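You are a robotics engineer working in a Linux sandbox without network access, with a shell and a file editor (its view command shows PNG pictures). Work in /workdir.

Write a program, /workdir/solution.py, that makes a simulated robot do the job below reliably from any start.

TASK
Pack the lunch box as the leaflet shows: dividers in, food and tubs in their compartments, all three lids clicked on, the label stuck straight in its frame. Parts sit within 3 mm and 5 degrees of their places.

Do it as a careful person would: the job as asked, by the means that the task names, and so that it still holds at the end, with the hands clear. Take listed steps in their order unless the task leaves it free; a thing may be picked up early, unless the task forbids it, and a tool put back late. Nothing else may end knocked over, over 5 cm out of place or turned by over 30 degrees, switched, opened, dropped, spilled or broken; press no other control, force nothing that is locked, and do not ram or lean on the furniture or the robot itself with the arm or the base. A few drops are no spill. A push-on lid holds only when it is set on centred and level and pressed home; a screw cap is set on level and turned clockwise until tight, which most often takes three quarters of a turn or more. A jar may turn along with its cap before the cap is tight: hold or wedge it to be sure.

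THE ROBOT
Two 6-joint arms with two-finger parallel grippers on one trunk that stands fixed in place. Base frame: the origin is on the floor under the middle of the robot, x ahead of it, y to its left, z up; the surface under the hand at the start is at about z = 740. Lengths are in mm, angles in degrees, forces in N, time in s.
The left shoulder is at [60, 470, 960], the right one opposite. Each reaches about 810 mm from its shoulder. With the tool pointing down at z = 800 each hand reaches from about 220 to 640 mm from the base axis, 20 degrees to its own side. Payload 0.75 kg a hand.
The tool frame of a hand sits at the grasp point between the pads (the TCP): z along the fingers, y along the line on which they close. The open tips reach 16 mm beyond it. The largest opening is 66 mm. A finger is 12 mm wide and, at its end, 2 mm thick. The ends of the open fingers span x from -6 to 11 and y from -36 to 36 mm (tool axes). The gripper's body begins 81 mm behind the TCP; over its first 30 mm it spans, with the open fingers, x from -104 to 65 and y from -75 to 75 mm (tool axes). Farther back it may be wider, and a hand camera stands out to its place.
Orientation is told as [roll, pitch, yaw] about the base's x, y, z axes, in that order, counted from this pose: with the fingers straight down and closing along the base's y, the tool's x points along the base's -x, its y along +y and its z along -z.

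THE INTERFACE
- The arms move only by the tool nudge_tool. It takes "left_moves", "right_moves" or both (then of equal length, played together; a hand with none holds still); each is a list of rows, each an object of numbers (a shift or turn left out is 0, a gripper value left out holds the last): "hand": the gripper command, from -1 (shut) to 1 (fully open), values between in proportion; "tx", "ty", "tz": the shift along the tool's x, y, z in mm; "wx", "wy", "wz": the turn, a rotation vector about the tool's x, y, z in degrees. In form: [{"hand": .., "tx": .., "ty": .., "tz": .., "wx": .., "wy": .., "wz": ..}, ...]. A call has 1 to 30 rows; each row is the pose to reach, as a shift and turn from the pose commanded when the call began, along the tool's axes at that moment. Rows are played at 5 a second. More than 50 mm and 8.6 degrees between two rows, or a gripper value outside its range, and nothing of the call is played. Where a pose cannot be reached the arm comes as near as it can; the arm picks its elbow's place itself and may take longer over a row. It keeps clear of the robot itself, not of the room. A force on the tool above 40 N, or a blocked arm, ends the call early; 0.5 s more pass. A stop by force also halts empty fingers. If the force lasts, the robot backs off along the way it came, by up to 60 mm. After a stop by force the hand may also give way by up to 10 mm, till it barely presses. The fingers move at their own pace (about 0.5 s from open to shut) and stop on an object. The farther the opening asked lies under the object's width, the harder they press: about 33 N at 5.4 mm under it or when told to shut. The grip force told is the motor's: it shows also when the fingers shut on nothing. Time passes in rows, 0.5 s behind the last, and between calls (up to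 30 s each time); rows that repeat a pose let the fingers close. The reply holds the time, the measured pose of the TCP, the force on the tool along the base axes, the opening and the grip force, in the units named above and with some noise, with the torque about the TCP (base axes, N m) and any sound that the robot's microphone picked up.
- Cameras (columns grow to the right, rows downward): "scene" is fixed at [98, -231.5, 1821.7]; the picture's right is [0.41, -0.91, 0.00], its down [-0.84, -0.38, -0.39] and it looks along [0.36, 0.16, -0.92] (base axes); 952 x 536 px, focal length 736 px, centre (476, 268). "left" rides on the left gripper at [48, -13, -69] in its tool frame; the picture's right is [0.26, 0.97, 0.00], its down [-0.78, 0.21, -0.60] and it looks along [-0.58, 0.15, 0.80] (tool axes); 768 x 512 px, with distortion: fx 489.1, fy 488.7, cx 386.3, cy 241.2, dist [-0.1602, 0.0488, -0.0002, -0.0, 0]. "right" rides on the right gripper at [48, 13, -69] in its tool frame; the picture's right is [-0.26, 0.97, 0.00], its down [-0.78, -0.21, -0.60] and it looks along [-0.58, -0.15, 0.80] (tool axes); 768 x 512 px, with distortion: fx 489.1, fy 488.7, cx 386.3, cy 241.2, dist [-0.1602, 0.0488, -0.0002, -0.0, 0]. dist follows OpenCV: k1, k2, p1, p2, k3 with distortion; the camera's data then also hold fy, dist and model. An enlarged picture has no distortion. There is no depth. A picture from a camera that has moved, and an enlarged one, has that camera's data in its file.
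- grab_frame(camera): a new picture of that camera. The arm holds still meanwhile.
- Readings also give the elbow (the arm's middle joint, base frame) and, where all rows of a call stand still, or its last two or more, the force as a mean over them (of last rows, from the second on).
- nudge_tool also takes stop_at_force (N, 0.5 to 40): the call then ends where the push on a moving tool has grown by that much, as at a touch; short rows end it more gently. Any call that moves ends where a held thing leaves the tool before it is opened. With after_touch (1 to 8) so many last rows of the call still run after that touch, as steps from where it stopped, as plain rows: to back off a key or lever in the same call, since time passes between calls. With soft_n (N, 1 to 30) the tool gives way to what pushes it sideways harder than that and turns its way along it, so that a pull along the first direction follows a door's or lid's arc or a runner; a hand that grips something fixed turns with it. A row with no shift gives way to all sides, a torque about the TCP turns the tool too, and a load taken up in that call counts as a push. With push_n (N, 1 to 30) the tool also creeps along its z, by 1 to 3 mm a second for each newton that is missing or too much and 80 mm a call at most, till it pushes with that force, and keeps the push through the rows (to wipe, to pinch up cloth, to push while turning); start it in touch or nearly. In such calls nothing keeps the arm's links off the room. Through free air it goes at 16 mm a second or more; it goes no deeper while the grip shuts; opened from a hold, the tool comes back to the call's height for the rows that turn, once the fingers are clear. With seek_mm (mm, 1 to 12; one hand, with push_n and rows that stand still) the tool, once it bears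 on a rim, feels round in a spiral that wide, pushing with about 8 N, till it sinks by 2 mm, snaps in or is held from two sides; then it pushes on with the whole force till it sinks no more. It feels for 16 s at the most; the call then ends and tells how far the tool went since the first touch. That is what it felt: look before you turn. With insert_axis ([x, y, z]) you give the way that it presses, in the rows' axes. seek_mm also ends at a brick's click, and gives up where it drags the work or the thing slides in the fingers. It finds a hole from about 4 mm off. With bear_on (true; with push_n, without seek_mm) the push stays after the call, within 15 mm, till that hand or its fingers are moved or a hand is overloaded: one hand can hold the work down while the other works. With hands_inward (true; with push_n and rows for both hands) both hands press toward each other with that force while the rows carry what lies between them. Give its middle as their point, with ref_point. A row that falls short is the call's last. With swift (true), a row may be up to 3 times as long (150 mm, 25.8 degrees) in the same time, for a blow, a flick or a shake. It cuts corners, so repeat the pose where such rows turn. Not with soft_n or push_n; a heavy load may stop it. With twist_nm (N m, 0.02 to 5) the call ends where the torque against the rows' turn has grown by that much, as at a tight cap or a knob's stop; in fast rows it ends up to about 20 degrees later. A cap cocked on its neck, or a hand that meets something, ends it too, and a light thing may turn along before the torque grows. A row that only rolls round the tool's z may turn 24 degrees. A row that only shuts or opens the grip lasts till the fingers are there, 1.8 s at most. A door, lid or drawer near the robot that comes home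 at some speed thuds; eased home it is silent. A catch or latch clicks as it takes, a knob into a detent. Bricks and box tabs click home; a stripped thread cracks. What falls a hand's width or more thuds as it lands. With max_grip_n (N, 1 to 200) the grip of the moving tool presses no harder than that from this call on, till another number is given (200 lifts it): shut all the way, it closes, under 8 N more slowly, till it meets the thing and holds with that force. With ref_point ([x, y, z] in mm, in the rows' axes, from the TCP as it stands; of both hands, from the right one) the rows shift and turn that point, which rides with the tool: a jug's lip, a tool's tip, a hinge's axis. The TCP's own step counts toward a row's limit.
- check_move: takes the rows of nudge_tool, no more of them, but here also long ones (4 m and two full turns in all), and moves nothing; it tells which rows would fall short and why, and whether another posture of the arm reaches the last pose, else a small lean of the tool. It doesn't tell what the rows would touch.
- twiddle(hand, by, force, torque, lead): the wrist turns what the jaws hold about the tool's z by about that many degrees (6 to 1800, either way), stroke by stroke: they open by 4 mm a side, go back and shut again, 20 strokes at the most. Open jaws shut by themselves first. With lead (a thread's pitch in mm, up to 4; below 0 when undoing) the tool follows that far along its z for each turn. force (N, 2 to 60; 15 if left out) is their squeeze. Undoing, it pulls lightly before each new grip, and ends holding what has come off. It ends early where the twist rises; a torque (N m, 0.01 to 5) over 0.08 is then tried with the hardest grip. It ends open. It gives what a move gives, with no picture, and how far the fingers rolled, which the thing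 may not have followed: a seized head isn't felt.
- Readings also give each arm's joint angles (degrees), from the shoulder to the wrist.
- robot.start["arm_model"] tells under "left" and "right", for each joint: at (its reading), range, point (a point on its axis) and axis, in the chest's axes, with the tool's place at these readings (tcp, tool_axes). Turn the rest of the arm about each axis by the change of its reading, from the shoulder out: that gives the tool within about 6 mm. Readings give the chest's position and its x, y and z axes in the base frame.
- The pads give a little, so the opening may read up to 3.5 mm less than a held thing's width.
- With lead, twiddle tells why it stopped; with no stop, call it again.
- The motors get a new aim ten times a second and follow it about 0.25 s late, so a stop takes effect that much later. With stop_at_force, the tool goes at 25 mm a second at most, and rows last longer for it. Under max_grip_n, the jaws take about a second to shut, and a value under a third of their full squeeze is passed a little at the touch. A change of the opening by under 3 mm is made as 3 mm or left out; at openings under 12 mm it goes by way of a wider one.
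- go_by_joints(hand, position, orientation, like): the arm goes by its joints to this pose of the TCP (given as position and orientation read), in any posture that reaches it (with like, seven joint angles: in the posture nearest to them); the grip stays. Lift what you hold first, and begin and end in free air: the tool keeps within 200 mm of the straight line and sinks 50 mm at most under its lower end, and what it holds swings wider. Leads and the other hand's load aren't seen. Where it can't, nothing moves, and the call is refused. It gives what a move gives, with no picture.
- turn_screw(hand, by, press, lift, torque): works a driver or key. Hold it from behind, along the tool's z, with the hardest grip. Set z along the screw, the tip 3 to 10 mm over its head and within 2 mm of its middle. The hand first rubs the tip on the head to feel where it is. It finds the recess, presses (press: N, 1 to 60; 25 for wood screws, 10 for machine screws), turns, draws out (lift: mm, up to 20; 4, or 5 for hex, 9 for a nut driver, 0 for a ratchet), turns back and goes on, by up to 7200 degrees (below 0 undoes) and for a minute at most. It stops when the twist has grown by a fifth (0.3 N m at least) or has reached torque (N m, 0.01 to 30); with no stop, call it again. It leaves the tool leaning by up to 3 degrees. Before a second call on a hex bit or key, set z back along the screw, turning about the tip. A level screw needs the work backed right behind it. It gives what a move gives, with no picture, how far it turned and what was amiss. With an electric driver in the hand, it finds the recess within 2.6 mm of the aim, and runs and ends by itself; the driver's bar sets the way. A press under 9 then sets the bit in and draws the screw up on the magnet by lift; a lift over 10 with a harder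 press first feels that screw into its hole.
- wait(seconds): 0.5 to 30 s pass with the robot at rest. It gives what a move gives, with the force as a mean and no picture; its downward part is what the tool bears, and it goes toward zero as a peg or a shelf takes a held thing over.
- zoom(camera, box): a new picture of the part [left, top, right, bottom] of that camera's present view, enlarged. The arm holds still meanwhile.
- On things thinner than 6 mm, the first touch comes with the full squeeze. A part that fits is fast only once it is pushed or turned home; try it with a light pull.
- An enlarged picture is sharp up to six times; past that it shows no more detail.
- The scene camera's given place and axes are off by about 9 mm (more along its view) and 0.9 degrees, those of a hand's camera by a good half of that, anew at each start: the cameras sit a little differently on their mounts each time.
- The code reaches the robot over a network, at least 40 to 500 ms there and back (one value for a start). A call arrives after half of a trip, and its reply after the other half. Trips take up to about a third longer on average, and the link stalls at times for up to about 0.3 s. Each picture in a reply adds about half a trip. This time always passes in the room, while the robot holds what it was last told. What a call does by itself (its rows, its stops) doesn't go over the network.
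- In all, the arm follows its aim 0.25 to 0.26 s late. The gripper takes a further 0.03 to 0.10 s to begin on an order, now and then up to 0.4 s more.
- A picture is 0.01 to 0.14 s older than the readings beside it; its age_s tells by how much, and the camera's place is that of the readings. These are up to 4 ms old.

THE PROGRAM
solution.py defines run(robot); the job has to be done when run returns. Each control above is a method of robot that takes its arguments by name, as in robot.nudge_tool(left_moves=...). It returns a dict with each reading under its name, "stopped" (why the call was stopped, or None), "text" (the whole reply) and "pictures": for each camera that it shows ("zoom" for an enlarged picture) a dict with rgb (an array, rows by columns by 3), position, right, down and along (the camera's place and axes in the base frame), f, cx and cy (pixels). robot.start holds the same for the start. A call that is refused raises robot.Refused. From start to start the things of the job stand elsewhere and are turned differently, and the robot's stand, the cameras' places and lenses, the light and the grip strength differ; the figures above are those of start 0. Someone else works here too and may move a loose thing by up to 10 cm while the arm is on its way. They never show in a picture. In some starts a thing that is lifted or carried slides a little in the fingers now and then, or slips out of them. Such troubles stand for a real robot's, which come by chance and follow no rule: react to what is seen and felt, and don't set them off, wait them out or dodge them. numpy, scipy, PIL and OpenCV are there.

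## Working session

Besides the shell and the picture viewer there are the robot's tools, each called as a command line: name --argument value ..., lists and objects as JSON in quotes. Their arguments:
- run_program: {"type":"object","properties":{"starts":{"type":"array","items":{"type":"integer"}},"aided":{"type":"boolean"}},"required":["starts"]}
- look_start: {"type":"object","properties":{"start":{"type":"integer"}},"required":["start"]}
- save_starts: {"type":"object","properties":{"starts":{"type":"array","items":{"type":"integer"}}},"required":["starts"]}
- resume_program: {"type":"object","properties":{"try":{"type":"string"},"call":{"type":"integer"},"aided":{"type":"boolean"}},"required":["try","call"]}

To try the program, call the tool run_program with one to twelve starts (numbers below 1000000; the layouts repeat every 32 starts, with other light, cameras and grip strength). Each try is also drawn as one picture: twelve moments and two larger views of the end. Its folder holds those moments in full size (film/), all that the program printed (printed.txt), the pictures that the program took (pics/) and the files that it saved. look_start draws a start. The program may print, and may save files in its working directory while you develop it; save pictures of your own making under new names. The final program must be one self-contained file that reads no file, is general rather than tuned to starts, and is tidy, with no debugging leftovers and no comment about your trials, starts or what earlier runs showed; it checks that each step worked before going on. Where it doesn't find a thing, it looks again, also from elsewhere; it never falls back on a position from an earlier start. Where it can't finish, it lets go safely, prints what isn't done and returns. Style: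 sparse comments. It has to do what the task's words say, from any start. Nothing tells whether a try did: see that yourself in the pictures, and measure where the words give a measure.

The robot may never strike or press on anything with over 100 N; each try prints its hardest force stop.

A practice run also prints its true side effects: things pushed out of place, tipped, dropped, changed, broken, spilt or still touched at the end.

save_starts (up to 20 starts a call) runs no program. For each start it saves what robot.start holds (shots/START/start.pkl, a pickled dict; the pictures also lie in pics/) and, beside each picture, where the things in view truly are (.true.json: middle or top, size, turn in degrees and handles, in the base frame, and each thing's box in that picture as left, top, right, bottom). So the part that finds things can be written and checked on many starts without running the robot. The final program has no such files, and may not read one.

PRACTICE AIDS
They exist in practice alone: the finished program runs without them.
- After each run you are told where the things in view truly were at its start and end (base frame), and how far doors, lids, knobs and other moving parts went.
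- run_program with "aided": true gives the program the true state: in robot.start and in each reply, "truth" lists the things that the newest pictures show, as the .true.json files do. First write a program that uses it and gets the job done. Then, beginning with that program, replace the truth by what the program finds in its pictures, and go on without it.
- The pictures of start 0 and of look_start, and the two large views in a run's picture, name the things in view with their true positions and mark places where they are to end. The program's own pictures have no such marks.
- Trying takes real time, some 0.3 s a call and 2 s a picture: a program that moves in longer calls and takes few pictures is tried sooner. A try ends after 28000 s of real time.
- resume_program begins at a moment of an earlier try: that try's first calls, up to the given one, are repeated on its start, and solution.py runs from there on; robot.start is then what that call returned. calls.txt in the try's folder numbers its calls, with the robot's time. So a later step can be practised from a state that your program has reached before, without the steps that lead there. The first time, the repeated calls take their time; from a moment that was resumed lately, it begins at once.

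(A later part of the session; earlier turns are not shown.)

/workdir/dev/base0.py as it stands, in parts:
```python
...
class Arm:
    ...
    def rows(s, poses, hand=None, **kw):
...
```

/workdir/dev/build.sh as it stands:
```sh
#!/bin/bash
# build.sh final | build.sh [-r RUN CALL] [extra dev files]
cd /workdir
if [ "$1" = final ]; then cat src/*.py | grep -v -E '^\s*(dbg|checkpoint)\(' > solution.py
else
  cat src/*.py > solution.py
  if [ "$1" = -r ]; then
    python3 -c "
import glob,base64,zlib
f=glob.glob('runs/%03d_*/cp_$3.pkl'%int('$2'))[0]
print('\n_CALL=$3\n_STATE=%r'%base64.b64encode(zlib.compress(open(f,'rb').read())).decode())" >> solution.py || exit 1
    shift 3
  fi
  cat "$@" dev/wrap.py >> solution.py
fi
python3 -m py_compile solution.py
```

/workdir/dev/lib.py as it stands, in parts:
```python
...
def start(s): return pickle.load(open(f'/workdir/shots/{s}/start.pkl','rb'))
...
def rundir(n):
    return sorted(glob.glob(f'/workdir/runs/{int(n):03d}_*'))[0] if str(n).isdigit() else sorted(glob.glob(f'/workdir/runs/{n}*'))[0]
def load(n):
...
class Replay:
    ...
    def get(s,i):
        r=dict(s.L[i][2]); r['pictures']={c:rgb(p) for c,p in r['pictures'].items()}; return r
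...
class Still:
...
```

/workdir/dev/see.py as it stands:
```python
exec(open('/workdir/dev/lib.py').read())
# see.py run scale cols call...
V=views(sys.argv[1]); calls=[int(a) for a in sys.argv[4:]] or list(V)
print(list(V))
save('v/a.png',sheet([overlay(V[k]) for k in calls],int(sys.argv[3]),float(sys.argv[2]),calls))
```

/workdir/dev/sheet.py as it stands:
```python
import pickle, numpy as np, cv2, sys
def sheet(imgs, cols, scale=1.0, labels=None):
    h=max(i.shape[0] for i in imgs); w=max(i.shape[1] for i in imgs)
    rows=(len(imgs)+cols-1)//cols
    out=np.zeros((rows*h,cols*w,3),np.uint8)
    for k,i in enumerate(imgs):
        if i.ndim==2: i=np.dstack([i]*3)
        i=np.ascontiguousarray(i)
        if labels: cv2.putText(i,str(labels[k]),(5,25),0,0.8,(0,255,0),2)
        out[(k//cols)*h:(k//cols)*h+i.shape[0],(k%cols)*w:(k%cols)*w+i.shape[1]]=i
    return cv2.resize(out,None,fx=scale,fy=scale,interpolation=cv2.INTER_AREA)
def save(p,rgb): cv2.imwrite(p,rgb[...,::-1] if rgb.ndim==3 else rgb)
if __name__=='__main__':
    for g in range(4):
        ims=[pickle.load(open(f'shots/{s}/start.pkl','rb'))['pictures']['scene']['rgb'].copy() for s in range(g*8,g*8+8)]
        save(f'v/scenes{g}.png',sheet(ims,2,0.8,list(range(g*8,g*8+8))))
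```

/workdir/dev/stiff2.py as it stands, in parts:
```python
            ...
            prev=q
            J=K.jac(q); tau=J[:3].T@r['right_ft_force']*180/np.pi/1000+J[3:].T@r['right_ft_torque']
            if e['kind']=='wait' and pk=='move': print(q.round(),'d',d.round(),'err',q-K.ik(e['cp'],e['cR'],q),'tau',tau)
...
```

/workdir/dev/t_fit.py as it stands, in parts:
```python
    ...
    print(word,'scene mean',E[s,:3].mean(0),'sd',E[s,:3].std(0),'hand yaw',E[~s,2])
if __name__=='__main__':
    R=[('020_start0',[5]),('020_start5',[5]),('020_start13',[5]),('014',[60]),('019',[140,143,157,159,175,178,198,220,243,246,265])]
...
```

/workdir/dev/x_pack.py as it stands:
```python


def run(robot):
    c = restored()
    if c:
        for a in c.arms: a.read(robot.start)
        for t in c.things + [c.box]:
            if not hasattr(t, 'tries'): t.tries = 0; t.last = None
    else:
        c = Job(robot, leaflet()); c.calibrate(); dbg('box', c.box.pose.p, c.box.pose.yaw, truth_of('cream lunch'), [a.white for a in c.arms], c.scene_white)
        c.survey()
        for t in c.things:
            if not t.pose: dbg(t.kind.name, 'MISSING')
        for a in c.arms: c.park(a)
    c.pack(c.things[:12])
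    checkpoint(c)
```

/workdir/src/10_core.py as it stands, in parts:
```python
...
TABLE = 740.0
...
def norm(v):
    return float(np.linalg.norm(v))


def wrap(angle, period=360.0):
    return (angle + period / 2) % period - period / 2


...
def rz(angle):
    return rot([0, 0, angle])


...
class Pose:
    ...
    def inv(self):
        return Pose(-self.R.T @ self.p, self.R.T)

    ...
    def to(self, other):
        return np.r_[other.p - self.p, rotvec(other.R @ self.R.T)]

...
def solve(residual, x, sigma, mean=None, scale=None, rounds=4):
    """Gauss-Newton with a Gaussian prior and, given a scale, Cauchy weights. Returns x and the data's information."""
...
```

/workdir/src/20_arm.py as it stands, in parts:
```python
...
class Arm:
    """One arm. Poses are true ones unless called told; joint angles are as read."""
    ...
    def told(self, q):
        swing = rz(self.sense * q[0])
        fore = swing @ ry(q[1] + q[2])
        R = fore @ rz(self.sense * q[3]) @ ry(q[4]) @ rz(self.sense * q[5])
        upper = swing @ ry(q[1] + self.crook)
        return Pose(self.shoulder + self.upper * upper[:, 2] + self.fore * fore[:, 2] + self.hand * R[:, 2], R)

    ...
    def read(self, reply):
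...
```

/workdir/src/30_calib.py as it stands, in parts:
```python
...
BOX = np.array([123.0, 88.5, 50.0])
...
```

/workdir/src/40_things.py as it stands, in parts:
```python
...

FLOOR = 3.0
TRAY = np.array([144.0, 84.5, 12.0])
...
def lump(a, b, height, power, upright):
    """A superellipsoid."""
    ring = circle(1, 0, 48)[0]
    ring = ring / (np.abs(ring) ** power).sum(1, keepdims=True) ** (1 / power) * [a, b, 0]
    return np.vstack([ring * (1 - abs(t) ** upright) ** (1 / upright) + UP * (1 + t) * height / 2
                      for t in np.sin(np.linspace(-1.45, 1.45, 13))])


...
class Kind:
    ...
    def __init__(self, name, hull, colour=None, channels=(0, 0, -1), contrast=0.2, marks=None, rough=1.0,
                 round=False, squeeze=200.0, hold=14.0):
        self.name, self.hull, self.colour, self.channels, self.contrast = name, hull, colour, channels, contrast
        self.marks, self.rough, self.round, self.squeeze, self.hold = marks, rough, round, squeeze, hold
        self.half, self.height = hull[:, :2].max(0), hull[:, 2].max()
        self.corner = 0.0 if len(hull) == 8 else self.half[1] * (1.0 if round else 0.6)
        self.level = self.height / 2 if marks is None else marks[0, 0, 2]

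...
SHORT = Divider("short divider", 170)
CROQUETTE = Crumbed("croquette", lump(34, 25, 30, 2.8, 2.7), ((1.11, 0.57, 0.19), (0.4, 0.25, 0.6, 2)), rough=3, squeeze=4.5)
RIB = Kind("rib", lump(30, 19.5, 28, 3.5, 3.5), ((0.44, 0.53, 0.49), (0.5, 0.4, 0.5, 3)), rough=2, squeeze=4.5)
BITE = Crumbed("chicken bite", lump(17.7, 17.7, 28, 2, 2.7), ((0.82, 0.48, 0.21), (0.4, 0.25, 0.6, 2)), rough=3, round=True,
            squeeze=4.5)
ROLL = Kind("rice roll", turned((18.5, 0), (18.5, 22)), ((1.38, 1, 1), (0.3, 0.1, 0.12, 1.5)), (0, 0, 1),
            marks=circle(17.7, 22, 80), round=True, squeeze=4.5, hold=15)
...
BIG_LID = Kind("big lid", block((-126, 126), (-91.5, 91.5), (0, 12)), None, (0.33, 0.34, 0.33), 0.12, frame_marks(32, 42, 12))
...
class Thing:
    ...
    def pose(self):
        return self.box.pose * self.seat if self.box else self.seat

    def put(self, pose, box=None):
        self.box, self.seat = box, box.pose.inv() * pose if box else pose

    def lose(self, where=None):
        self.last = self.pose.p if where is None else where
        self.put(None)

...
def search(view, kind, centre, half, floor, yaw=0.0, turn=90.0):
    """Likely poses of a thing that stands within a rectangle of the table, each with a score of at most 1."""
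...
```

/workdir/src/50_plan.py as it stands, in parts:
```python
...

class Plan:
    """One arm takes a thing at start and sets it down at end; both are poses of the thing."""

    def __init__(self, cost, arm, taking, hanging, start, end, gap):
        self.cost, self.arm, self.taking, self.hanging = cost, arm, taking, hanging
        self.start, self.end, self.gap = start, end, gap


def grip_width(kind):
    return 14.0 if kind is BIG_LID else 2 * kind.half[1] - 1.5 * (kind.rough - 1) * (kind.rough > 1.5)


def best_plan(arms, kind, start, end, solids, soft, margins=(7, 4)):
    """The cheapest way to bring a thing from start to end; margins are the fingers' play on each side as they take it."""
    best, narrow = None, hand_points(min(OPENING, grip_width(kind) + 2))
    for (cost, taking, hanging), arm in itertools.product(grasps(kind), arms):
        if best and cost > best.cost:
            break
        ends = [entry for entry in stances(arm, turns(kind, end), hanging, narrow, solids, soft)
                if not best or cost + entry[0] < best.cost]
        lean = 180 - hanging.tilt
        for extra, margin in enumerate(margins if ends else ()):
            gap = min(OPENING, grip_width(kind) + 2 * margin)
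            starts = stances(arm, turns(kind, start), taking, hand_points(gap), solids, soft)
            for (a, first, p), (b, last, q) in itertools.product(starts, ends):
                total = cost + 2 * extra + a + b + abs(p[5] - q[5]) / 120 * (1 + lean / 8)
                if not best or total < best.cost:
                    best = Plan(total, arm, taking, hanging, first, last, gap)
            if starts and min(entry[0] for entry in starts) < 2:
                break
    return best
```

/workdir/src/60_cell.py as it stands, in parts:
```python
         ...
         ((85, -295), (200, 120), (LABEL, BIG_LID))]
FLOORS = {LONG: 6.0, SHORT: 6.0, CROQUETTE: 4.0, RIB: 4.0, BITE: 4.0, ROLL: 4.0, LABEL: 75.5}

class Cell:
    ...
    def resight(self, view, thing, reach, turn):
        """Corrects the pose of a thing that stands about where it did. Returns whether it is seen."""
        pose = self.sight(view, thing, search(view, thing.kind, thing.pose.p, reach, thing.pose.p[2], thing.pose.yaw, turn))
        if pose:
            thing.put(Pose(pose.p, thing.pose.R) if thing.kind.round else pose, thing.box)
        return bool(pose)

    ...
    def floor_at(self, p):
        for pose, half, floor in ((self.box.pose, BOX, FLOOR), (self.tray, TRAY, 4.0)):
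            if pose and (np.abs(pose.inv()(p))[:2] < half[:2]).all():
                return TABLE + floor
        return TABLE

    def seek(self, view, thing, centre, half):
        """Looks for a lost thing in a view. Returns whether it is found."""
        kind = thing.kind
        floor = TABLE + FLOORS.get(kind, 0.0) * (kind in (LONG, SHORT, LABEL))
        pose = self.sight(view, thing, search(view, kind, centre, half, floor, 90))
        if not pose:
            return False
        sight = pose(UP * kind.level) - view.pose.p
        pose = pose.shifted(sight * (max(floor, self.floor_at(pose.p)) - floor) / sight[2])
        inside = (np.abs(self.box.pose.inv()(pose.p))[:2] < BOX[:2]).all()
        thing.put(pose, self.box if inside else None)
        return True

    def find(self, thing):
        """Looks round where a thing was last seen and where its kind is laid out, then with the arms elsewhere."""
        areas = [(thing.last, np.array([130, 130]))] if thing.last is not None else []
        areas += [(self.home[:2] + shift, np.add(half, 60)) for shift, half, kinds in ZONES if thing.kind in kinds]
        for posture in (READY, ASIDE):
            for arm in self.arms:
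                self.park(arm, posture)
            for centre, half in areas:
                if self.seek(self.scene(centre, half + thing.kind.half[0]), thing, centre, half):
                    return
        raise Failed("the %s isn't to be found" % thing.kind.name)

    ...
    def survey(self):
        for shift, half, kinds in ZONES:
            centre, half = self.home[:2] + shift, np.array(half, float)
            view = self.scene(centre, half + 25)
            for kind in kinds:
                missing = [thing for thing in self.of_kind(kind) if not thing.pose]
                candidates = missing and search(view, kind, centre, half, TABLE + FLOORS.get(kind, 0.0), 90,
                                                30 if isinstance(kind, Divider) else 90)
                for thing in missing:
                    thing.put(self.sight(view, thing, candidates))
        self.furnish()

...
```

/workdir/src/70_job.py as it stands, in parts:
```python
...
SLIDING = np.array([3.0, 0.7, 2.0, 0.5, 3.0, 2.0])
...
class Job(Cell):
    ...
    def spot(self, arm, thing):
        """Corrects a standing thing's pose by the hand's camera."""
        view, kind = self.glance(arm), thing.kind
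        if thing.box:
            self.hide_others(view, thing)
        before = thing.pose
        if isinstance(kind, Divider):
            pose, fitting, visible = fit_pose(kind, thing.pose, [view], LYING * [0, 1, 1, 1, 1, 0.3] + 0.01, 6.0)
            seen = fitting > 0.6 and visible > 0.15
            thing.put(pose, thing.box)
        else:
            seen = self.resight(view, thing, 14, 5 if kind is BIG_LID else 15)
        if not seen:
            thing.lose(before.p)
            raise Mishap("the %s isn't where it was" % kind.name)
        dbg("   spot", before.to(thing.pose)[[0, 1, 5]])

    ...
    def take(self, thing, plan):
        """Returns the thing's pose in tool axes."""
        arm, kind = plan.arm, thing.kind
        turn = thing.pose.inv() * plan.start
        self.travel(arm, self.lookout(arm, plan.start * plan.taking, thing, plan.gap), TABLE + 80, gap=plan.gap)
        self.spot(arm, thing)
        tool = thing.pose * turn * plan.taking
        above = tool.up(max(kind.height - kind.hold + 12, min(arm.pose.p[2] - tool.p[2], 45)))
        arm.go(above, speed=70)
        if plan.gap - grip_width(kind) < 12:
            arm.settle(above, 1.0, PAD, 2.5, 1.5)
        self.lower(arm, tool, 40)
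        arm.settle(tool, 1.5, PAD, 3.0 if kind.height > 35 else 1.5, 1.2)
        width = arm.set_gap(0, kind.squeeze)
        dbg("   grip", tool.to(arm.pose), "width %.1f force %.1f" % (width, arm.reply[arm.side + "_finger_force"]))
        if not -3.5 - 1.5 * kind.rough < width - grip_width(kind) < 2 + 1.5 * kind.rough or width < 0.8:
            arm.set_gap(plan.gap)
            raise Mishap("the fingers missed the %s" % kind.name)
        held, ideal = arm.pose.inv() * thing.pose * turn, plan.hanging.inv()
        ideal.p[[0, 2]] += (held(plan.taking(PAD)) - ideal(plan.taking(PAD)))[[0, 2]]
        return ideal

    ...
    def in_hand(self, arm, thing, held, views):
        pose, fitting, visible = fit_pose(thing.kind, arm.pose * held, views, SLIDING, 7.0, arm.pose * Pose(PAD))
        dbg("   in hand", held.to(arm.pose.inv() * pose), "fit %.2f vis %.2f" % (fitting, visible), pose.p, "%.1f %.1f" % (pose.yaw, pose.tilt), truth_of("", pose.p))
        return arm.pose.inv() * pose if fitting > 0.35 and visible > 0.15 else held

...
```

```bash
cd /workdir; python3 - <<'E'
p='/workdir/src/40_things.py'; s=open(p).read()
s=s.replace("FLOOR = 3.0","FLOOR = 4.0")
s=s.replace('lump(34, 25, 30, 2.8, 2.7),','lump(34, 25, 30, 2.8, 2.7) + [0.8, -1.4, 0],')
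s=s.replace('lump(30, 19.5, 28, 3.5, 3.5),','lump(30, 19.5, 28, 3.5, 3.5) @ rz(-1.6),')
s=s.replace("self.half, self.height = hull[:, :2].max(0), hull[:, 2].max()","self.half, self.height = np.ptp(hull[:, :2], axis=0) / 2, hull[:, 2].max()")
s=s.replace('''        self.last = self.pose.p if where is None else where
''','''        self.last = self.pose if where is None else Pose(where, (self.pose or self.last).R)
''')
open(p,'w').write(s)

p='/workdir/src/50_plan.py'; s=open(p).read()
old=s[s.index('class Plan:'):s.index('def grip_width')]
new='''class Plan:
    """One arm takes a thing and sets it down at the pose end. The tool's poses are in the thing's axes."""

    def __init__(self, cost, arm, taking, hanging, end, gap):
        self.cost, self.arm, self.taking, self.hanging, self.end, self.gap = cost, arm, taking, hanging, end, gap


'''
s=s.replace(old,new)
s=s.replace('''                if not best or total < best.cost:
                    best = Plan(total, arm, taking, hanging, first, last, gap)''','''                if not best or total < best.cost:
                    turn = start.inv() * first
                    total += 3 * (kind in (CROQUETTE, RIB) and abs(wrap(last.yaw - turn.yaw - end.yaw)) > 90)
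                    if not best or total < best.cost:
                        best = Plan(total, arm, turn * taking, turn * hanging, last * turn.inv(), gap)''')
open(p,'w').write(s)

p='/workdir/src/60_cell.py'; s=open(p).read()
s=s.replace("thing.put(Pose(pose.p, thing.pose.R) if thing.kind.round else pose, thing.box)","thing.put(Pose(pose.p, thing.pose.R) if thing.kind.round or not turn else pose, thing.box)")
s=s.replace("search(view, kind, centre, half, floor, 90))","search(view, kind, centre, half, floor, thing.last.yaw if thing.last else -90))")
s=s.replace("areas = [(thing.last, np.array([130, 130]))] if thing.last is not None else []","areas = [(thing.last.p, np.array([130, 130]))] if thing.last else []")
s=s.replace("TABLE + FLOORS.get(kind, 0.0), 90,","TABLE + FLOORS.get(kind, 0.0), -90,")
s=s.replace("((self.box.pose, BOX, FLOOR), (self.tray, TRAY, 4.0)):\n            if pose and (np.abs(pose.inv()(p))[:2] < half[:2]).all():\n                return TABLE + floor","((self.box.pose, BOX), (self.tray, TRAY)):\n            if pose and (np.abs(pose.inv()(p))[:2] < half[:2]).all():\n                return TABLE + FLOOR").replace("for pose, half, floor in ((self.box.pose, BOX), ","for pose, half in ((self.box.pose, BOX), ")
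s=s.replace("CROQUETTE: 4.0, RIB: 4.0, BITE: 4.0, ROLL: 4.0,","CROQUETTE: FLOOR, RIB: FLOOR, BITE: FLOOR, ROLL: FLOOR,")
open(p,'w').write(s)

p='/workdir/src/70_job.py'; s=open(p).read()
s=s.replace("seen = self.resight(view, thing, 14, 5 if kind is BIG_LID else 15)","seen = self.resight(view, thing, 14, 0)")
s=s.replace("        turn = thing.pose.inv() * plan.start\n","").replace("plan.start * plan.taking","thing.pose * plan.taking").replace("thing.pose * turn * plan.taking","thing.pose * plan.taking").replace("arm.pose.inv() * thing.pose * turn,","arm.pose.inv() * thing.pose,")
s=s.replace("views, SLIDING, 7.0,","views, SLIDING / [1, 1, 1, 1, 1, thing.kind.rough ** 2], 7.0,")
open(p,'w').write(s)
E
sed -i 's/        for t in c.things + \[c.box\]:/        for t, n in zip(c.things, leaflet()):\n            t.place = n.place; t.tries = 0\n            if t.box: t.seat.p[2] = n.place.p[2]\n            if t.kind in (CROQUETTE, RIB) and t.pose and not t.box and t.pose.yaw > 0: t.put(t.pose * Pose(R=rz(180)))\n            if isinstance(t.last, np.ndarray): t.last = standing(*t.last, -90)\n        for t in c.things + [c.box]:/' dev/x_pack.py; cat dev/x_pack.py; dev/build.sh -r 19 156 dev/x_pack.py
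```

```text
def run(robot):
    c = restored()
    if c:
        for a in c.arms: a.read(robot.start)
        for t, n in zip(c.things, leaflet()):
            t.place = n.place; t.tries = 0
            if t.box: t.seat.p[2] = n.place.p[2]
            if t.kind in (CROQUETTE, RIB) and t.pose and not t.box and t.pose.yaw > 0: t.put(t.pose * Pose(R=rz(180)))
            if isinstance(t.last, np.ndarray): t.last = standing(*t.last, -90)
        for t in c.things + [c.box]:
            if not hasattr(t, 'tries'): t.tries = 0; t.last = None
    else:
        c = Job(robot, leaflet()); c.calibrate(); dbg('box', c.box.pose.p, c.box.pose.yaw, truth_of('cream lunch'), [a.white for a in c.arms], c.scene_white)
        c.survey()
        for t in c.things:
            if not t.pose: dbg(t.kind.name, 'MISSING')
        for a in c.arms: c.park(a)
    c.pack(c.things[:12])
    checkpoint(c)
```

resume_program --try "runs/019_start2" --call 156 --aided true

```text
start 2: the program ran to its end; ended at 758 s after 191 calls; force stops 0; side effects: none; picture: runs/021_start2/film.png
truly, at the start (base frame, mm): cream lunch box middle [348.0, -179.0, 765.0], turned -86.0 degrees; long divider middle [564.0, -134.0, 766.0], turned -89.0 degrees; short divider middle [494.0, -136.0, 766.0], turned -89.0 degrees; short divider middle [529.0, -135.0, 766.0], turned -89.0 degrees; small croquette middle [323.0, 278.0, 759.0], turned -85.0 degrees; glazed rib middle [332.0, 178.0, 758.0], turned -85.0 degrees; rice roll slice middle [340.0, 83.0, 755.0], turned -85.0 degrees; rice roll slice middle [264.0, 77.0, 755.0], turned -85.0 degrees; chicken bite middle [245.0, 276.0, 758.0], turned -85.0 degrees; chicken bite middle [251.0, 209.0, 758.0], turned -85.0 degrees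; chicken bite middle [256.0, 142.0, 758.0], turned -85.0 degrees; radish tub middle [486.0, 236.0, 755.0], turned 91.0 degrees; sauce tub middle [589.0, 236.0, 755.0], turned -17.0 degrees; lunch box label middle [482.0, -386.0, 815.0], turned -101.0 degrees; round tub lid middle [452.0, 28.0, 745.0], turned -165.0 degrees; round tub lid middle [547.0, 131.0, 745.0], turned 150.0 degrees
truly, at the end (base frame, mm): cream lunch box middle [339.0, -151.0, 765.0], turned -92.0 degrees; long divider middle [339.0, -151.0, 764.0], turned -92.0 degrees; short divider middle [338.0, -191.0, 764.0], turned 178.0 degrees; short divider middle [340.0, -110.0, 764.0], turned 178.0 degrees; small croquette middle [384.0, -74.0, 759.0], turned -92.0 degrees; glazed rib middle [379.0, -151.0, 758.0], turned -91.0 degrees; rice roll slice middle [340.0, 83.0, 755.0], turned -85.0 degrees; rice roll slice middle [264.0, 77.0, 755.0], turned -85.0 degrees; chicken bite middle [324.0, 4.0, 754.0], turned -104.0 degrees; chicken bite middle [251.0, 209.0, 758.0], turned -85.0 degrees; chicken bite middle [256.0, 142.0, 758.0], turned -85.0 degrees; radish tub middle [486.0, 236.0, 755.0], turned 91.0 degrees; sauce tub middle [589.0, 236.0, 755.0], turned -17.0 degrees; lunch box label middle [482.0, -386.0, 815.0], turned -101.0 degrees; round tub lid middle [452.0, 28.0, 745.0], turned -165.0 degrees; round tub lid middle [547.0, 131.0, 745.0], turned 150.0 degrees
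elf.update(thing)
    ~~~~~~~~~~~^^^^^^^
  File "solution.py", line 1293, in update
    if other.pose and not other.box and norm((other.pose.p - thing.pose.p)[:2]) < 110:
                                                             ^^^^^^^^^^^^
AttributeError: 'NoneType' object has no attribute 'p'
```

```bash
cd /workdir; cat > dev/log.sh <<'E'
#!/bin/bash
# log.sh RUN [pattern to drop]
grep -v -E "${2:-lower|sight|divider}" /workdir/runs/$(printf %03d $1)_*${3}/dev.txt | cut -c1-210
E
chmod +x dev/log.sh; dev/log.sh 21 | head -90
```

```text
== checkpoint 156 t 0
[157] croquette right boxed cost 6.4 lean 0 [393.04 -93.78 744.  ] [ 59.61  50.9   65.97   1.42  64.87 -27.8 ] [ 47.81  44.44  78.05   1.42  59.26 -43.34]
[159]    spot [0.09 0.21 0.  ]
[163]    grip [ 0.83 -0.1  -0.76  0.05 -0.23 -0.09] width 43.2 force 3.6
[166]    in hand [-0.86 -0.93  0.82  0.16  2.    0.06] fit 0.98 vis 0.75 [391.44 -93.79 796.96] -86.0 2.0 [([389.0, -95.0, 813.0], -86.0, 1)]
[175]    release [ 0.41 -0.9   1.8   0.12  0.53 -0.43] [-1.8 -1.4 -0.7]
[179]    lies croquette True [ 1.48 -0.93] -1.0 ('true', array([ 1.9, -0.2,  0.1]), -1, 0)
== checkpoint 179 t 422.2
[181] rib left relay cost 2.5 lean 0 [356.  -4. 740.] [ 47.35  29.52 108.71  -0.04  41.62 -37.78] [ 57.96  55.64  57.24  -0.04  66.97 102.92]
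[183]    spot [ 1.69 -0.96  0.  ]
[187]    grip [-0.98  0.27  0.13  0.19  0.12 -0.24] width 36.1 force 5.6
[191]    release [ 1.18  0.83  1.49  0.38  0.25 -0.04] [-2.1  3.  -3.9]
== checkpoint 195 t 462.4
[196] rib right boxed cost 3.0 lean 0 [ 398.85 -173.56  744.  ] [56.52 54.82 58.71  1.42 68.21 14.37] [ 39.96  36.15  95.35   1.42  50.24 128.8 ]
[198]    spot [-0.44  0.44  0.  ]
[206]    grip [ 0.59  3.01  4.08  0.13  0.1  -0.05] width 35.9 force 5.4
[210]    in hand [ 0.48  0.07 -1.84 -0.08 -3.08 -0.36] fit 0.72 vis 0.74 [ 399.41 -170.78  802.55] -85.3 2.3 [([397.0, -173.0, 815.0], -85.0, 1)]
[222]    release [-0.04  0.16  1.29  0.17 -0.32  0.02] [ 5.6  4.4 -3.9]
[226]    lies croquette True [ 1.53 -0.92] -0.8 ('true', array([ 1.9, -0.2,  0.1]), -1, 0)
[226]    lies rib True [1.38 2.49] -1.3 ('true', array([0.2, 1.1, 0.1]), 0, 0)
== checkpoint 226 t 519.6
[226] rib right boxed cost 7.5 lean 0 [ 398.86 -173.55  744.  ] [ 40.24  36.46  93.97   1.42  51.31 -49.58] [ 40.57  36.29  94.31   1.42  51.14 -50.58]
[228]    spot [-0.85 -0.66  0.  ]
[234]    grip [-0.74 -0.21 -1.7  -0.09  0.07 -0.01] width 35.9 force 9.6
[237]    in hand [-0.88  0.47 -2.36  0.    0.57 -0.46] fit 0.61 vis 0.69 [ 397.45 -173.91  802.3 ] -85.4 0.8 [([395.0, -174.0, 814.0], -85.0, 0)]
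[247]    release [ 0.13 -0.46  1.37 -0.19 -0.03  0.05] [0.  1.  0.4]
[252]    lies croquette True [ 1.53 -0.77] -0.8 ('true', array([ 1.9, -0.3,  0.1]), -1, 0)
[252]    lies rib True [ 1.58 -2.15] -0.6 ('true', array([ 0.8, -4. ,  0.1]), 1, 0)
== checkpoint 252 t 565.9
[252] rib right boxed cost 5.0 lean 0 [ 398.22 -173.67  744.  ] [ 40.62  35.83  95.22   1.42  50.69 -49.87] [ 40.61  36.21  94.47   1.42  51.06 -50.49]
[254]    spot [-0.93 -0.37 -0.  ]
[262]    grip [ 0.05 -1.49  0.15 -0.41  0.36  0.02] width 35.9 force 5.8
[265]    in hand [-0.81  0.39 -2.08  0.03 -0.15 -0.5 ] fit 0.60 vis 0.68 [ 396.52 -173.36  803.52] -85.5 0.1 [([394.0, -174.0, 815.0], -85.0, 1)]
[271]    release [ 0.64 -0.15  2.01 -0.1   0.07  0.05] [-0.8 -0.4  0.3]
[276]    lies croquette True [ 1.49 -0.84] -1.2 ('true', array([ 1.9, -0.3,  0.1]), -1, 0)
[276]    lies rib True [-2.42 -0.65] 1.6 ('true', array([-1. , -1.8,  0.1]), 1, 0)
== checkpoint 276 t 610.1
[276] rib right boxed cost 3.4 lean 0 [ 398.25 -173.65  744.  ] [ 40.91  36.34  94.21   1.42  51.19 -51.8 ] [ 40.61  36.21  94.46   1.42  51.07 -50.49]
[278]    spot [-0.98 -1.06  0.  ]
[285]    grip [-0.1  -1.9  -2.28 -0.26 -0.15  0.31] width 36.3 force 4.0
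[288]    in hand [ 1.17  0.17 -1.56 -0.   -1.89  0.16] fit 0.65 vis 0.70 [ 397.23 -176.12  801.79] -86.0 1.6 [([395.0, -177.0, 814.0], -87.0, 0)]
[295]    release [ 0.43  0.16  1.15 -0.   -0.12 -0.01] [ 1.1  1.5 -1.6]
[300]    lies croquette True [ 1.45 -0.84] -1.1 ('true', array([ 1.9, -0.3,  0.1]), -1, 0)
[300]    lies rib True [-2.21 -1.57] 0.2 ('true', array([-0.1, -2.9,  0.1]), 0, 0)
== checkpoint 300 t 654.4
[300] rib right boxed cost 4.2 lean 0 [ 398.25 -173.64  744.  ] [ 40.96  36.22  94.43   1.42  51.08 -50.37] [ 40.61  36.21  94.46   1.42  51.07 -50.49]
[302]    spot [-0.82 -0.88  0.  ]
[307]    grip [ 1.07 -0.35 -0.79 -0.03 -0.03  0.38] width 35.9 force 4.4
[310]    in hand [ 1.26  0.34 -1.96 -0.02 -0.95 -0.23] fit 0.67 vis 0.71 [ 398.88 -177.97  803.33] -85.9 0.6 [([397.0, -178.0, 815.0], -86.0, 0)]
[318]    release [ 0.53 -0.11  0.86 -0.1  -0.03  0.17] [-5.3 -5.1  6.4]
[323]    lies croquette True [ 1.57 -0.86] -1.0 ('true', array([ 1.9, -0.3,  0.1]), -1, 0)
[323]    lies rib True [ 0.57 -1.67] -1.0 ('true', array([-0.1, -2.9,  0.1]), 0, 0)
== checkpoint 323 t 698.1
[325] chicken bite left relay cost 0.7 lean 0 [326.  -6. 740.] [ 46.45  14.51 138.44  -0.04  26.9   46.41] [60.82 53.16 62.24 -0.04 64.46 45.78]
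[327]    spot [1.5  1.99 0.  ]
[331]    grip [ 1.51  0.59 -1.4  -0.21 -0.09 -0.33] width 29.7 force 5.0
[336]    release [-1.69  0.47  2.09  0.54  0.19 -0.34] [ 0.1  0.2 -4.8]
== checkpoint 340 t 738.4
[341] chicken bite right boxed cost 7.5 lean 23 [ 421.19 -233.11  744.  ] [ 66.69  43.25  85.45 -27.29  42.24 -14.91] [ 36.07  26.4  119.44 -28.87  15.72 -41.79]
[343]    spot [-0.52 -0.58  0.  ]
[345]    mishap the right hand met something on its way down
== checkpoint 346 t 756.7
Traceback (most recent call last):
  File "solution.py", line 1663, in run
    _R[0] = _Log(robot); _run(_R[0])
                         ~~~~^^^^^^^
  File "solution.py", line 1607, in run
    c.pack(c.things[:12])
    ~~~~~~^^^^^^^^^^^^^^^
  File "solution.py", line 1577, in pack
    self.update(thing)
    ~~~~~~~~~~~^^^^^^^
  File "solution.py", line 1293, in update
    if other.pose and not other.box and norm((other.pose.p - thing.pose.p)[:2]) < 110:
                                                             ^^^^^^^^^^^^
AttributeError: 'NoneType' object has no attribute 'p'
real 346 s, cpu 11 s, sim 756.7
```

```bash
cd /workdir; dev/log.sh 21 divider | tail -28 | head -16; cat > dev/calls.py <<'E'
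exec(open('/workdir/dev/lib.py').read())
# calls.py run first last [word]
n=sys.argv[1]; L=load(n); src=open(rundir(n)+'/solution.py').read()
first=int(src.split('\n_CALL=')[1].split()[0]) if '\n_CALL=' in src else 0
for i in range(int(sys.argv[2]),int(sys.argv[3])+1):
    name,kw,r=L[i-first]
    if name=='nudge_tool':
        s='left' if 'left_moves' in kw else 'right'; rows=kw[s+'_moves']; last=rows[-1]
        print(i,r['time_s'],s,len(rows),np.array([last.get(k,0) for k in('tx','ty','tz','wx','wy','wz')]),r[s+'_position'],r[s+'_orientation'],'F',r[s+'_ft_force'],'w',r[s+'_width'],r[s+'_finger_force'],r['stopped'] or '',[l for l in r['text'].split('\n') if 'sound' in l] or '')
    else: print(i,name,kw.get('camera'),[(t['name'][:12],t['centre'],t['yaw'],t['tilt']) for t in r.get('truth',[]) if len(sys.argv)>4 and any(w in t['name'] for w in sys.argv[4:])])
E
python3 dev/calls.py 21 339 347 cream; python3 dev/calls.py 21 196 225 rib; python3 dev/see.py 21 0.8 2 341 343 347 210 >/dev/null
```

```text
[331]    grip [ 1.51  0.59 -1.4  -0.21 -0.09 -0.33] width 29.7 force 5.0
[333]       lower [ 1.41  1.38 -1.82  0.27 -0.05 -0.04] [-4.8  9.4  6.3]
[336]    release [-1.69  0.47  2.09  0.54  0.19 -0.34] [ 0.1  0.2 -4.8]
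== checkpoint 340 t 738.4
[341]       sight chicken bite [323.93  -6.08 740.  ] -0.0 score 0.70 fit 1.00 vis 1.00 like 0.76 [([323.0, -7.0, 754.0], -100.0, 0)]
[341]       sight rice roll [264.46  77.61 744.  ] 0.0 score 0.70 fit 1.00 vis 1.00 like 0.67 [([264.0, 77.0, 755.0], -85.0, 0)]
[341]       sight rice roll [340.11  84.5  744.  ] 0.0 score 0.64 fit 1.00 vis 1.00 like 0.56 [([340.0, 83.0, 755.0], -85.0, 0)]
[341] chicken bite right boxed cost 7.5 lean 23 [ 421.19 -233.11  744.  ] [ 66.69  43.25  85.45 -27.29  42.24 -14.91] [ 36.07  26.4  119.44 -28.87  15.72 -41.79]
[343]       sight chicken bite [323.41  -6.67 740.  ] 0.0 score 0.26 fit 0.56 vis 0.71 like 0.86 [([323.0, -7.0, 754.0], -100.0, 0)]
[343]    spot [-0.52 -0.58  0.  ]
[345]       lower [ 9.72  5.04 25.31  2.15 -1.71 -0.01] [-0.9 -9.3 36.1]
[345]    mishap the right hand met something on its way down
== checkpoint 346 t 756.7
Traceback (most recent call last):
  File "solution.py", line 1663, in run
    _R[0] = _Log(robot); _run(_R[0])
339 736.7 left 30 [ 148.07  496.25 -297.14    0.51   -0.09  -27.53] [315.7, 507.7, 1061.8] [-1.5, 0.3, 12.1] F [5.1, 0.4, 1.9] w 43.7 0.1  
340 738.4 left 4 [34.21 29.09 -1.98  0.02  0.02 -2.75] [276.9, 530.3, 1062.5] [-1.7, 0.4, 14.8] F [5.1, -0.5, 2.5] w 43.7 0.0  
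341 zoom scene [('cream lunch ', [353.0, -178.0, 765.0], -86.0, 0)]
342 745.9 right 26 [  99.54  486.15  279.03   14.66  -20.67 -115.41] [330.3, -35.8, 813.8] [-23.8, 0.4, 99.7] F [-2.8, -11.1, 23.7] w 46.0 0.1  
343 grab_frame right [('cream lunch ', [350.0, -161.0, 765.0], -89.0, 0)]
344 748.3 right 4 [-18.36  -4.35  -0.66  -1.47  -0.27  -0.2 ] [332.1, -18.6, 813.4] [-22.4, 0.6, 100.3] F [-1.6, -10.8, 19.9] w 46.0 0.2  
345 750.3 right 5 [-0.6  14.61 21.35 -0.55  0.06  0.23] [332.8, -8.8, 814.0] [-23.7, -1.7, 100.6] F [-0.9, -9.3, 36.1] w 45.3 0.0  
346 756.7 right 27 [ 497.72   28.77 -308.23  -14.02   22.55  114.74] [273.9, -524.8, 1053.9] [-1.5, 2.1, -14.6] F [4.5, 0.3, 1.3] w 46.9 0.1  
347 zoom scene [('cream lunch ', [339.0, -151.0, 765.0], -92.0, 0)]
196 zoom scene [('glazed rib', [354.0, -7.0, 754.0], 45.0, 0)]
197 469.7 right 27 [ 63.55 520.66 276.79   1.22   2.57 -57.53] [358.7, -15.3, 794.6] [0.1, 2.5, 41.6] F [-4.2, -9.6, 1.6] w 51.3 0.1  
198 grab_frame right [('glazed rib', [354.0, -7.0, 754.0], 45.0, 0)]
199 471.8 right 2 [-1.45  3.5   2.83 -0.63 -0.14 -0.46] [357.9, -11.3, 791.1] [0.5, 2.4, 41.7] F [-4.9, -8.5, 1.1] w 51.3 0.1  
200 473.7 right 5 [ 1.   -2.08 30.79 -0.01  0.37  0.24] [356.7, -12.3, 762.3] [0.4, 2.8, 41.7] F [-4.6, -7.1, 2.3] w 51.3 0.1  
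201 474.9 right 1 [ -5.36  -0.32 -10.16  -0.14  -1.1    0.35] [359.2, -7.9, 767.7] [0.7, 2.1, 41.7] F [-3.5, -6.1, 0.6] w 51.3 0.1  
202 476.1 right 1 [ 0.92  0.1  -1.71 -0.18 -0.27  0.02] [359.6, -6.0, 768.0] [0.9, 1.6, 41.7] F [3.3, 6.4, -1.3] w 51.3 0.0  
203 477.3 right 1 [ 1.79 -2.47  4.65  0.14  0.83  0.27] [358.9, -7.4, 766.3] [0.9, 1.9, 41.6] F [0.7, 1.9, 0.2] w 51.3 0.1  
204 478.7 right 1 [-1.1   0.14 -4.11 -0.19 -0.38  0.09] [357.8, -8.6, 766.3] [0.9, 2.3, 41.6] F [0.9, 2.7, -0.8] w 51.3 0.1  
205 479.8 right 1 [-1.53  3.42 -0.05 -0.13 -0.1  -0.28] [358.8, -6.7, 768.7] [1.0, 2.0, 41.6] F [-4.3, -6.5, 0.3] w 51.3 0.0  
206 482.0 right 1 [0. 0. 0. 0. 0. 0.] [358.9, -6.5, 768.9] [1.0, 2.0, 41.6] F [-1.5, -3.8, 0.5] w 35.9 5.4  
207 489.0 right 30 [  59.22 -124.85  -80.7    -1.02   -0.5    98.37] [398.4, -135.7, 843.6] [-1.8, 1.4, -55.9] F [5.9, 6.8, -2.7] w 35.9 5.3  
208 491.8 right 9 [-39.24 -26.58  16.66   0.4   -0.17  33.32] [397.6, -182.0, 829.6] [-2.3, 0.5, -89.4] F [1.8, 2.4, -1.6] w 35.9 5.9  
209 zoom scene [('glazed rib', [397.0, -173.0, 815.0], -85.0, 1)]
210 grab_frame right [('glazed rib', [397.0, -173.0, 815.0], -85.0, 1)]
211 494.8 right 2 [ 0.18 -4.34 17.05  0.56 -0.92 -0.16] [397.4, -184.3, 819.6] [-2.1, 0.4, -89.9] F [-0.3, 0.6, 0.9] w 35.9 5.7  
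212 496.1 right 1 [-1.69  4.38 -8.08 -0.66  1.02  0.43] [396.6, -184.2, 819.1] [-2.5, 0.6, -90.4] F [3.8, 4.3, -2.1] w 35.9 5.3  
213 497.3 right 1 [ 3.16  0.08 -3.31 -0.7  -0.14 -0.81] [396.8, -186.5, 819.2] [-2.3, 0.1, -90.0] F [1.7, 1.3, -3.9] w 35.9 5.4  
214 499.1 right 4 [-2.66 -4.21 27.49  1.34 -1.18  0.5 ] [397.7, -185.8, 805.9] [-2.3, -0.1, -89.9] F [0.3, 0.5, 1.6] w 35.9 5.4  
215 500.9 right 4 [ 0.04  0.34 10.04 -0.11 -0.07  0.24] [397.6, -186.0, 794.3] [-2.2, 0.0, -90.4] F [1.3, 0.4, 0.9] w 35.9 5.5  
216 502.7 right 4 [-0.    0.82 11.03 -0.17 -0.21 -0.24] [395.4, -187.8, 782.6] [-2.2, -0.6, -90.2] F [-3.5, -1.9, 1.6] w 35.9 5.8  
217 504.5 right 4 [ 1.46  6.54  8.   -0.4   0.73  0.11] [399.0, -184.7, 772.6] [-1.9, -0.3, -90.1] F [-4.5, -2.9, 1.2] w 35.9 5.6  
218 505.7 right 1 [ 0.2  -1.67 -5.6  -0.32  0.09  0.01] [399.3, -184.4, 772.1] [-1.7, -0.1, -90.1] F [5.3, 4.2, -1.4] w 35.9 5.4  
219 506.8 right 1 [ 0.27  0.23 -1.35 -0.33  0.3  -0.01] [398.7, -184.7, 772.2] [-1.7, 0.0, -90.1] F [5.3, 3.7, -3.6] w 35.9 5.5  
220 508.0 right 1 [-0.15 -0.43 -0.06 -0.02  0.11 -0.  ] [398.6, -184.9, 772.3] [-1.6, 0.0, -90.1] F [3.5, 2.2, -3.0] w 35.9 5.4  
221 509.2 right 1 [-0.33 -0.25  0.05 -0.08 -0.02  0.  ] [398.6, -184.9, 772.4] [-1.6, 0.0, -90.1] F [3.8, 4.1, -4.0] w 35.9 5.4  
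222 510.4 right 1 [-0.6  -0.74 -0.75  0.02 -0.02  0.  ] [397.8, -185.6, 772.2] [-1.7, -0.1, -90.1] F [5.6, 4.4, -3.9] w 35.9 5.8  
223 511.6 right 1 [ 0.75  1.07  4.54  0.24 -0.22  0.01] [398.1, -185.3, 772.3] [-1.6, 0.0, -90.1] F [1.0, -0.1, -0.9] w 35.9 5.1  
224 513.0 right 1 [0. 0. 0. 0. 0. 0.] [397.4, -185.5, 772.5] [-1.8, -0.1, -90.1] F [-1.9, -2.0, -0.2] w 46.7 0.1  
225 519.6 right 28 [-345.12 -128.99 -291.11   -1.38   -1.1   -75.01] [276.5, -530.6, 1065.8] [1.3, -0.2, -15.5] F [3.8, -0.9, 1.4] w 46.7 0.1  
```

View /workdir/v/a.png

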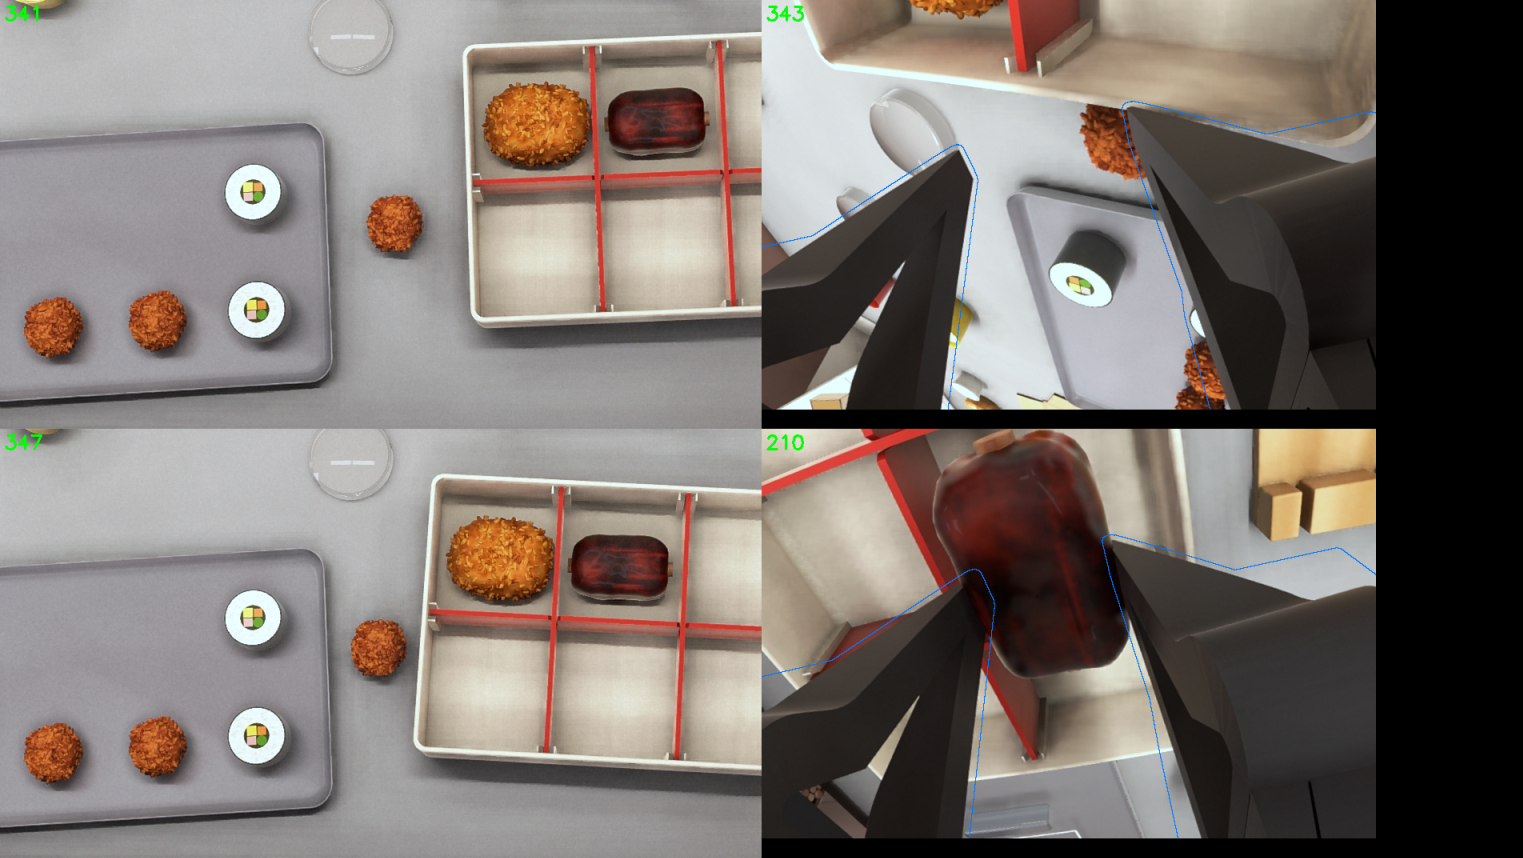

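```bash
cd /workdir; cat > dev/lagfit.py <<'E'
exec(open('/workdir/dev/lib.py').read())
def series(n):
    L=load(n); st=start(2); arms={s:Arm(Still(st),s) for s in('left','right')}; out=[]
    for name,kw,r in L:
        if name!='nudge_tool': continue
        s='left' if 'left_moves' in kw else 'right'; a=arms[s]; a.read(r); last=kw[s+'_moves'][-1]
        P=a.told(a.q); J=np.column_stack([P.to(a.told(a.q+d))/0.01 for d in 0.01*np.eye(6)])
        Jr=J.copy(); Jr[:3]*=180/np.pi/1000   # m per rad ; rad per rad
        tau=-Jr.T@np.r_[r[s+'_ft_force'],r[s+'_ft_torque']]
        out.append(dict(side=s,q=a.q.copy(),tau=tau,J=J,step=np.array([last.get(k,0) for k in('tx','ty','tz','wx','wy','wz')]),R=P.R,n=len(kw[s+'_moves']),stop=r['stopped'],w=a.width,F=r[s+'_ft_force']))
    return out
if __name__=='__main__':
  S=series(19)+series(21)
  for side in('right',):
    s=[e for e in S if e['side']==side]; X=[];Y=[];Z=[]
    for a,b in zip(s,s[1:]):
        if norm(b['step'][:3])<12 and norm(b['step'][3:])<3 and abs(a['w']-b['w'])<1 and b['F'][2]<6 and a['F'][2]<6:
            dc=np.linalg.solve(a['J'],np.r_[a['R']@b['step'][:3],a['R']@b['step'][3:]])
            X.append(dc-(b['q']-a['q'])); Y.append(b['tau']-a['tau']); Z.append(b['q']-a['q'])
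    X,Y,Z=map(np.array,(X,Y,Z)); print(len(X))
    for j in range(6):
        k=(X[:,j]@Y[:,j])/(X[:,j]@X[:,j]); k2=(Y[:,j]@Y[:,j])/(X[:,j]@Y[:,j])
        print(j,'k %.2f..%.2f Nm/deg'%(k,k2),'sd lag change %.2f'%X[:,j].std(),'resid deg %.2f'%((Y[:,j]-k*X[:,j]).std()/k), 'tau sd %.2f'%np.std([e['tau'][j] for e in s]))
    import matplotlib; matplotlib.use('Agg'); import matplotlib.pyplot as plt
    f,ax=plt.subplots(2,5,figsize=(17,7))
    for c,j in enumerate((0,1,2,4,5)):
        ax[0,c].plot(X[:,j],Y[:,j],'.'); ax[0,c].set_title('dlag vs dtau %d'%j); ax[0,c].grid()
        d=np.array([(b['q'][j]-a['q'][j],b['tau'][j]) for a,b in zip(s,s[1:]) if b['F'][2]<6 and b['q'][1]>20]); ax[1,c].plot(np.clip(d[:,0],-2,2),d[:,1],'.'); ax[1,c].grid(); ax[1,c].set_title('dq vs tau')
    plt.tight_layout(); plt.savefig('/workdir/v/a.png',dpi=80)
E
python3 dev/lagfit.py
```

```text
98
0 k 0.33..4.78 Nm/deg sd lag change 0.30 resid deg 1.11 tau sd 0.37
1 k 0.84..3.13 Nm/deg sd lag change 0.53 resid deg 0.96 tau sd 1.58
2 k 2.78..7.39 Nm/deg sd lag change 0.33 resid deg 0.43 tau sd 1.39
3 k 0.16..5.63 Nm/deg sd lag change 0.16 resid deg 0.92 tau sd 0.19
4 k 0.31..38.59 Nm/deg sd lag change 0.27 resid deg 3.02 tau sd 0.84
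5 k 0.20..0.43 Nm/deg sd lag change 0.25 resid deg 0.27 tau sd 0.07Traceback (most recent call last):
  File "/workdir/dev/lagfit.py", line 24, in <module>
    import matplotlib; matplotlib.use('Agg'); import matplotlib.pyplot as plt
    ^^^^^^^^^^^^^^^^^
ModuleNotFoundError: No module named 'matplotlib'
```

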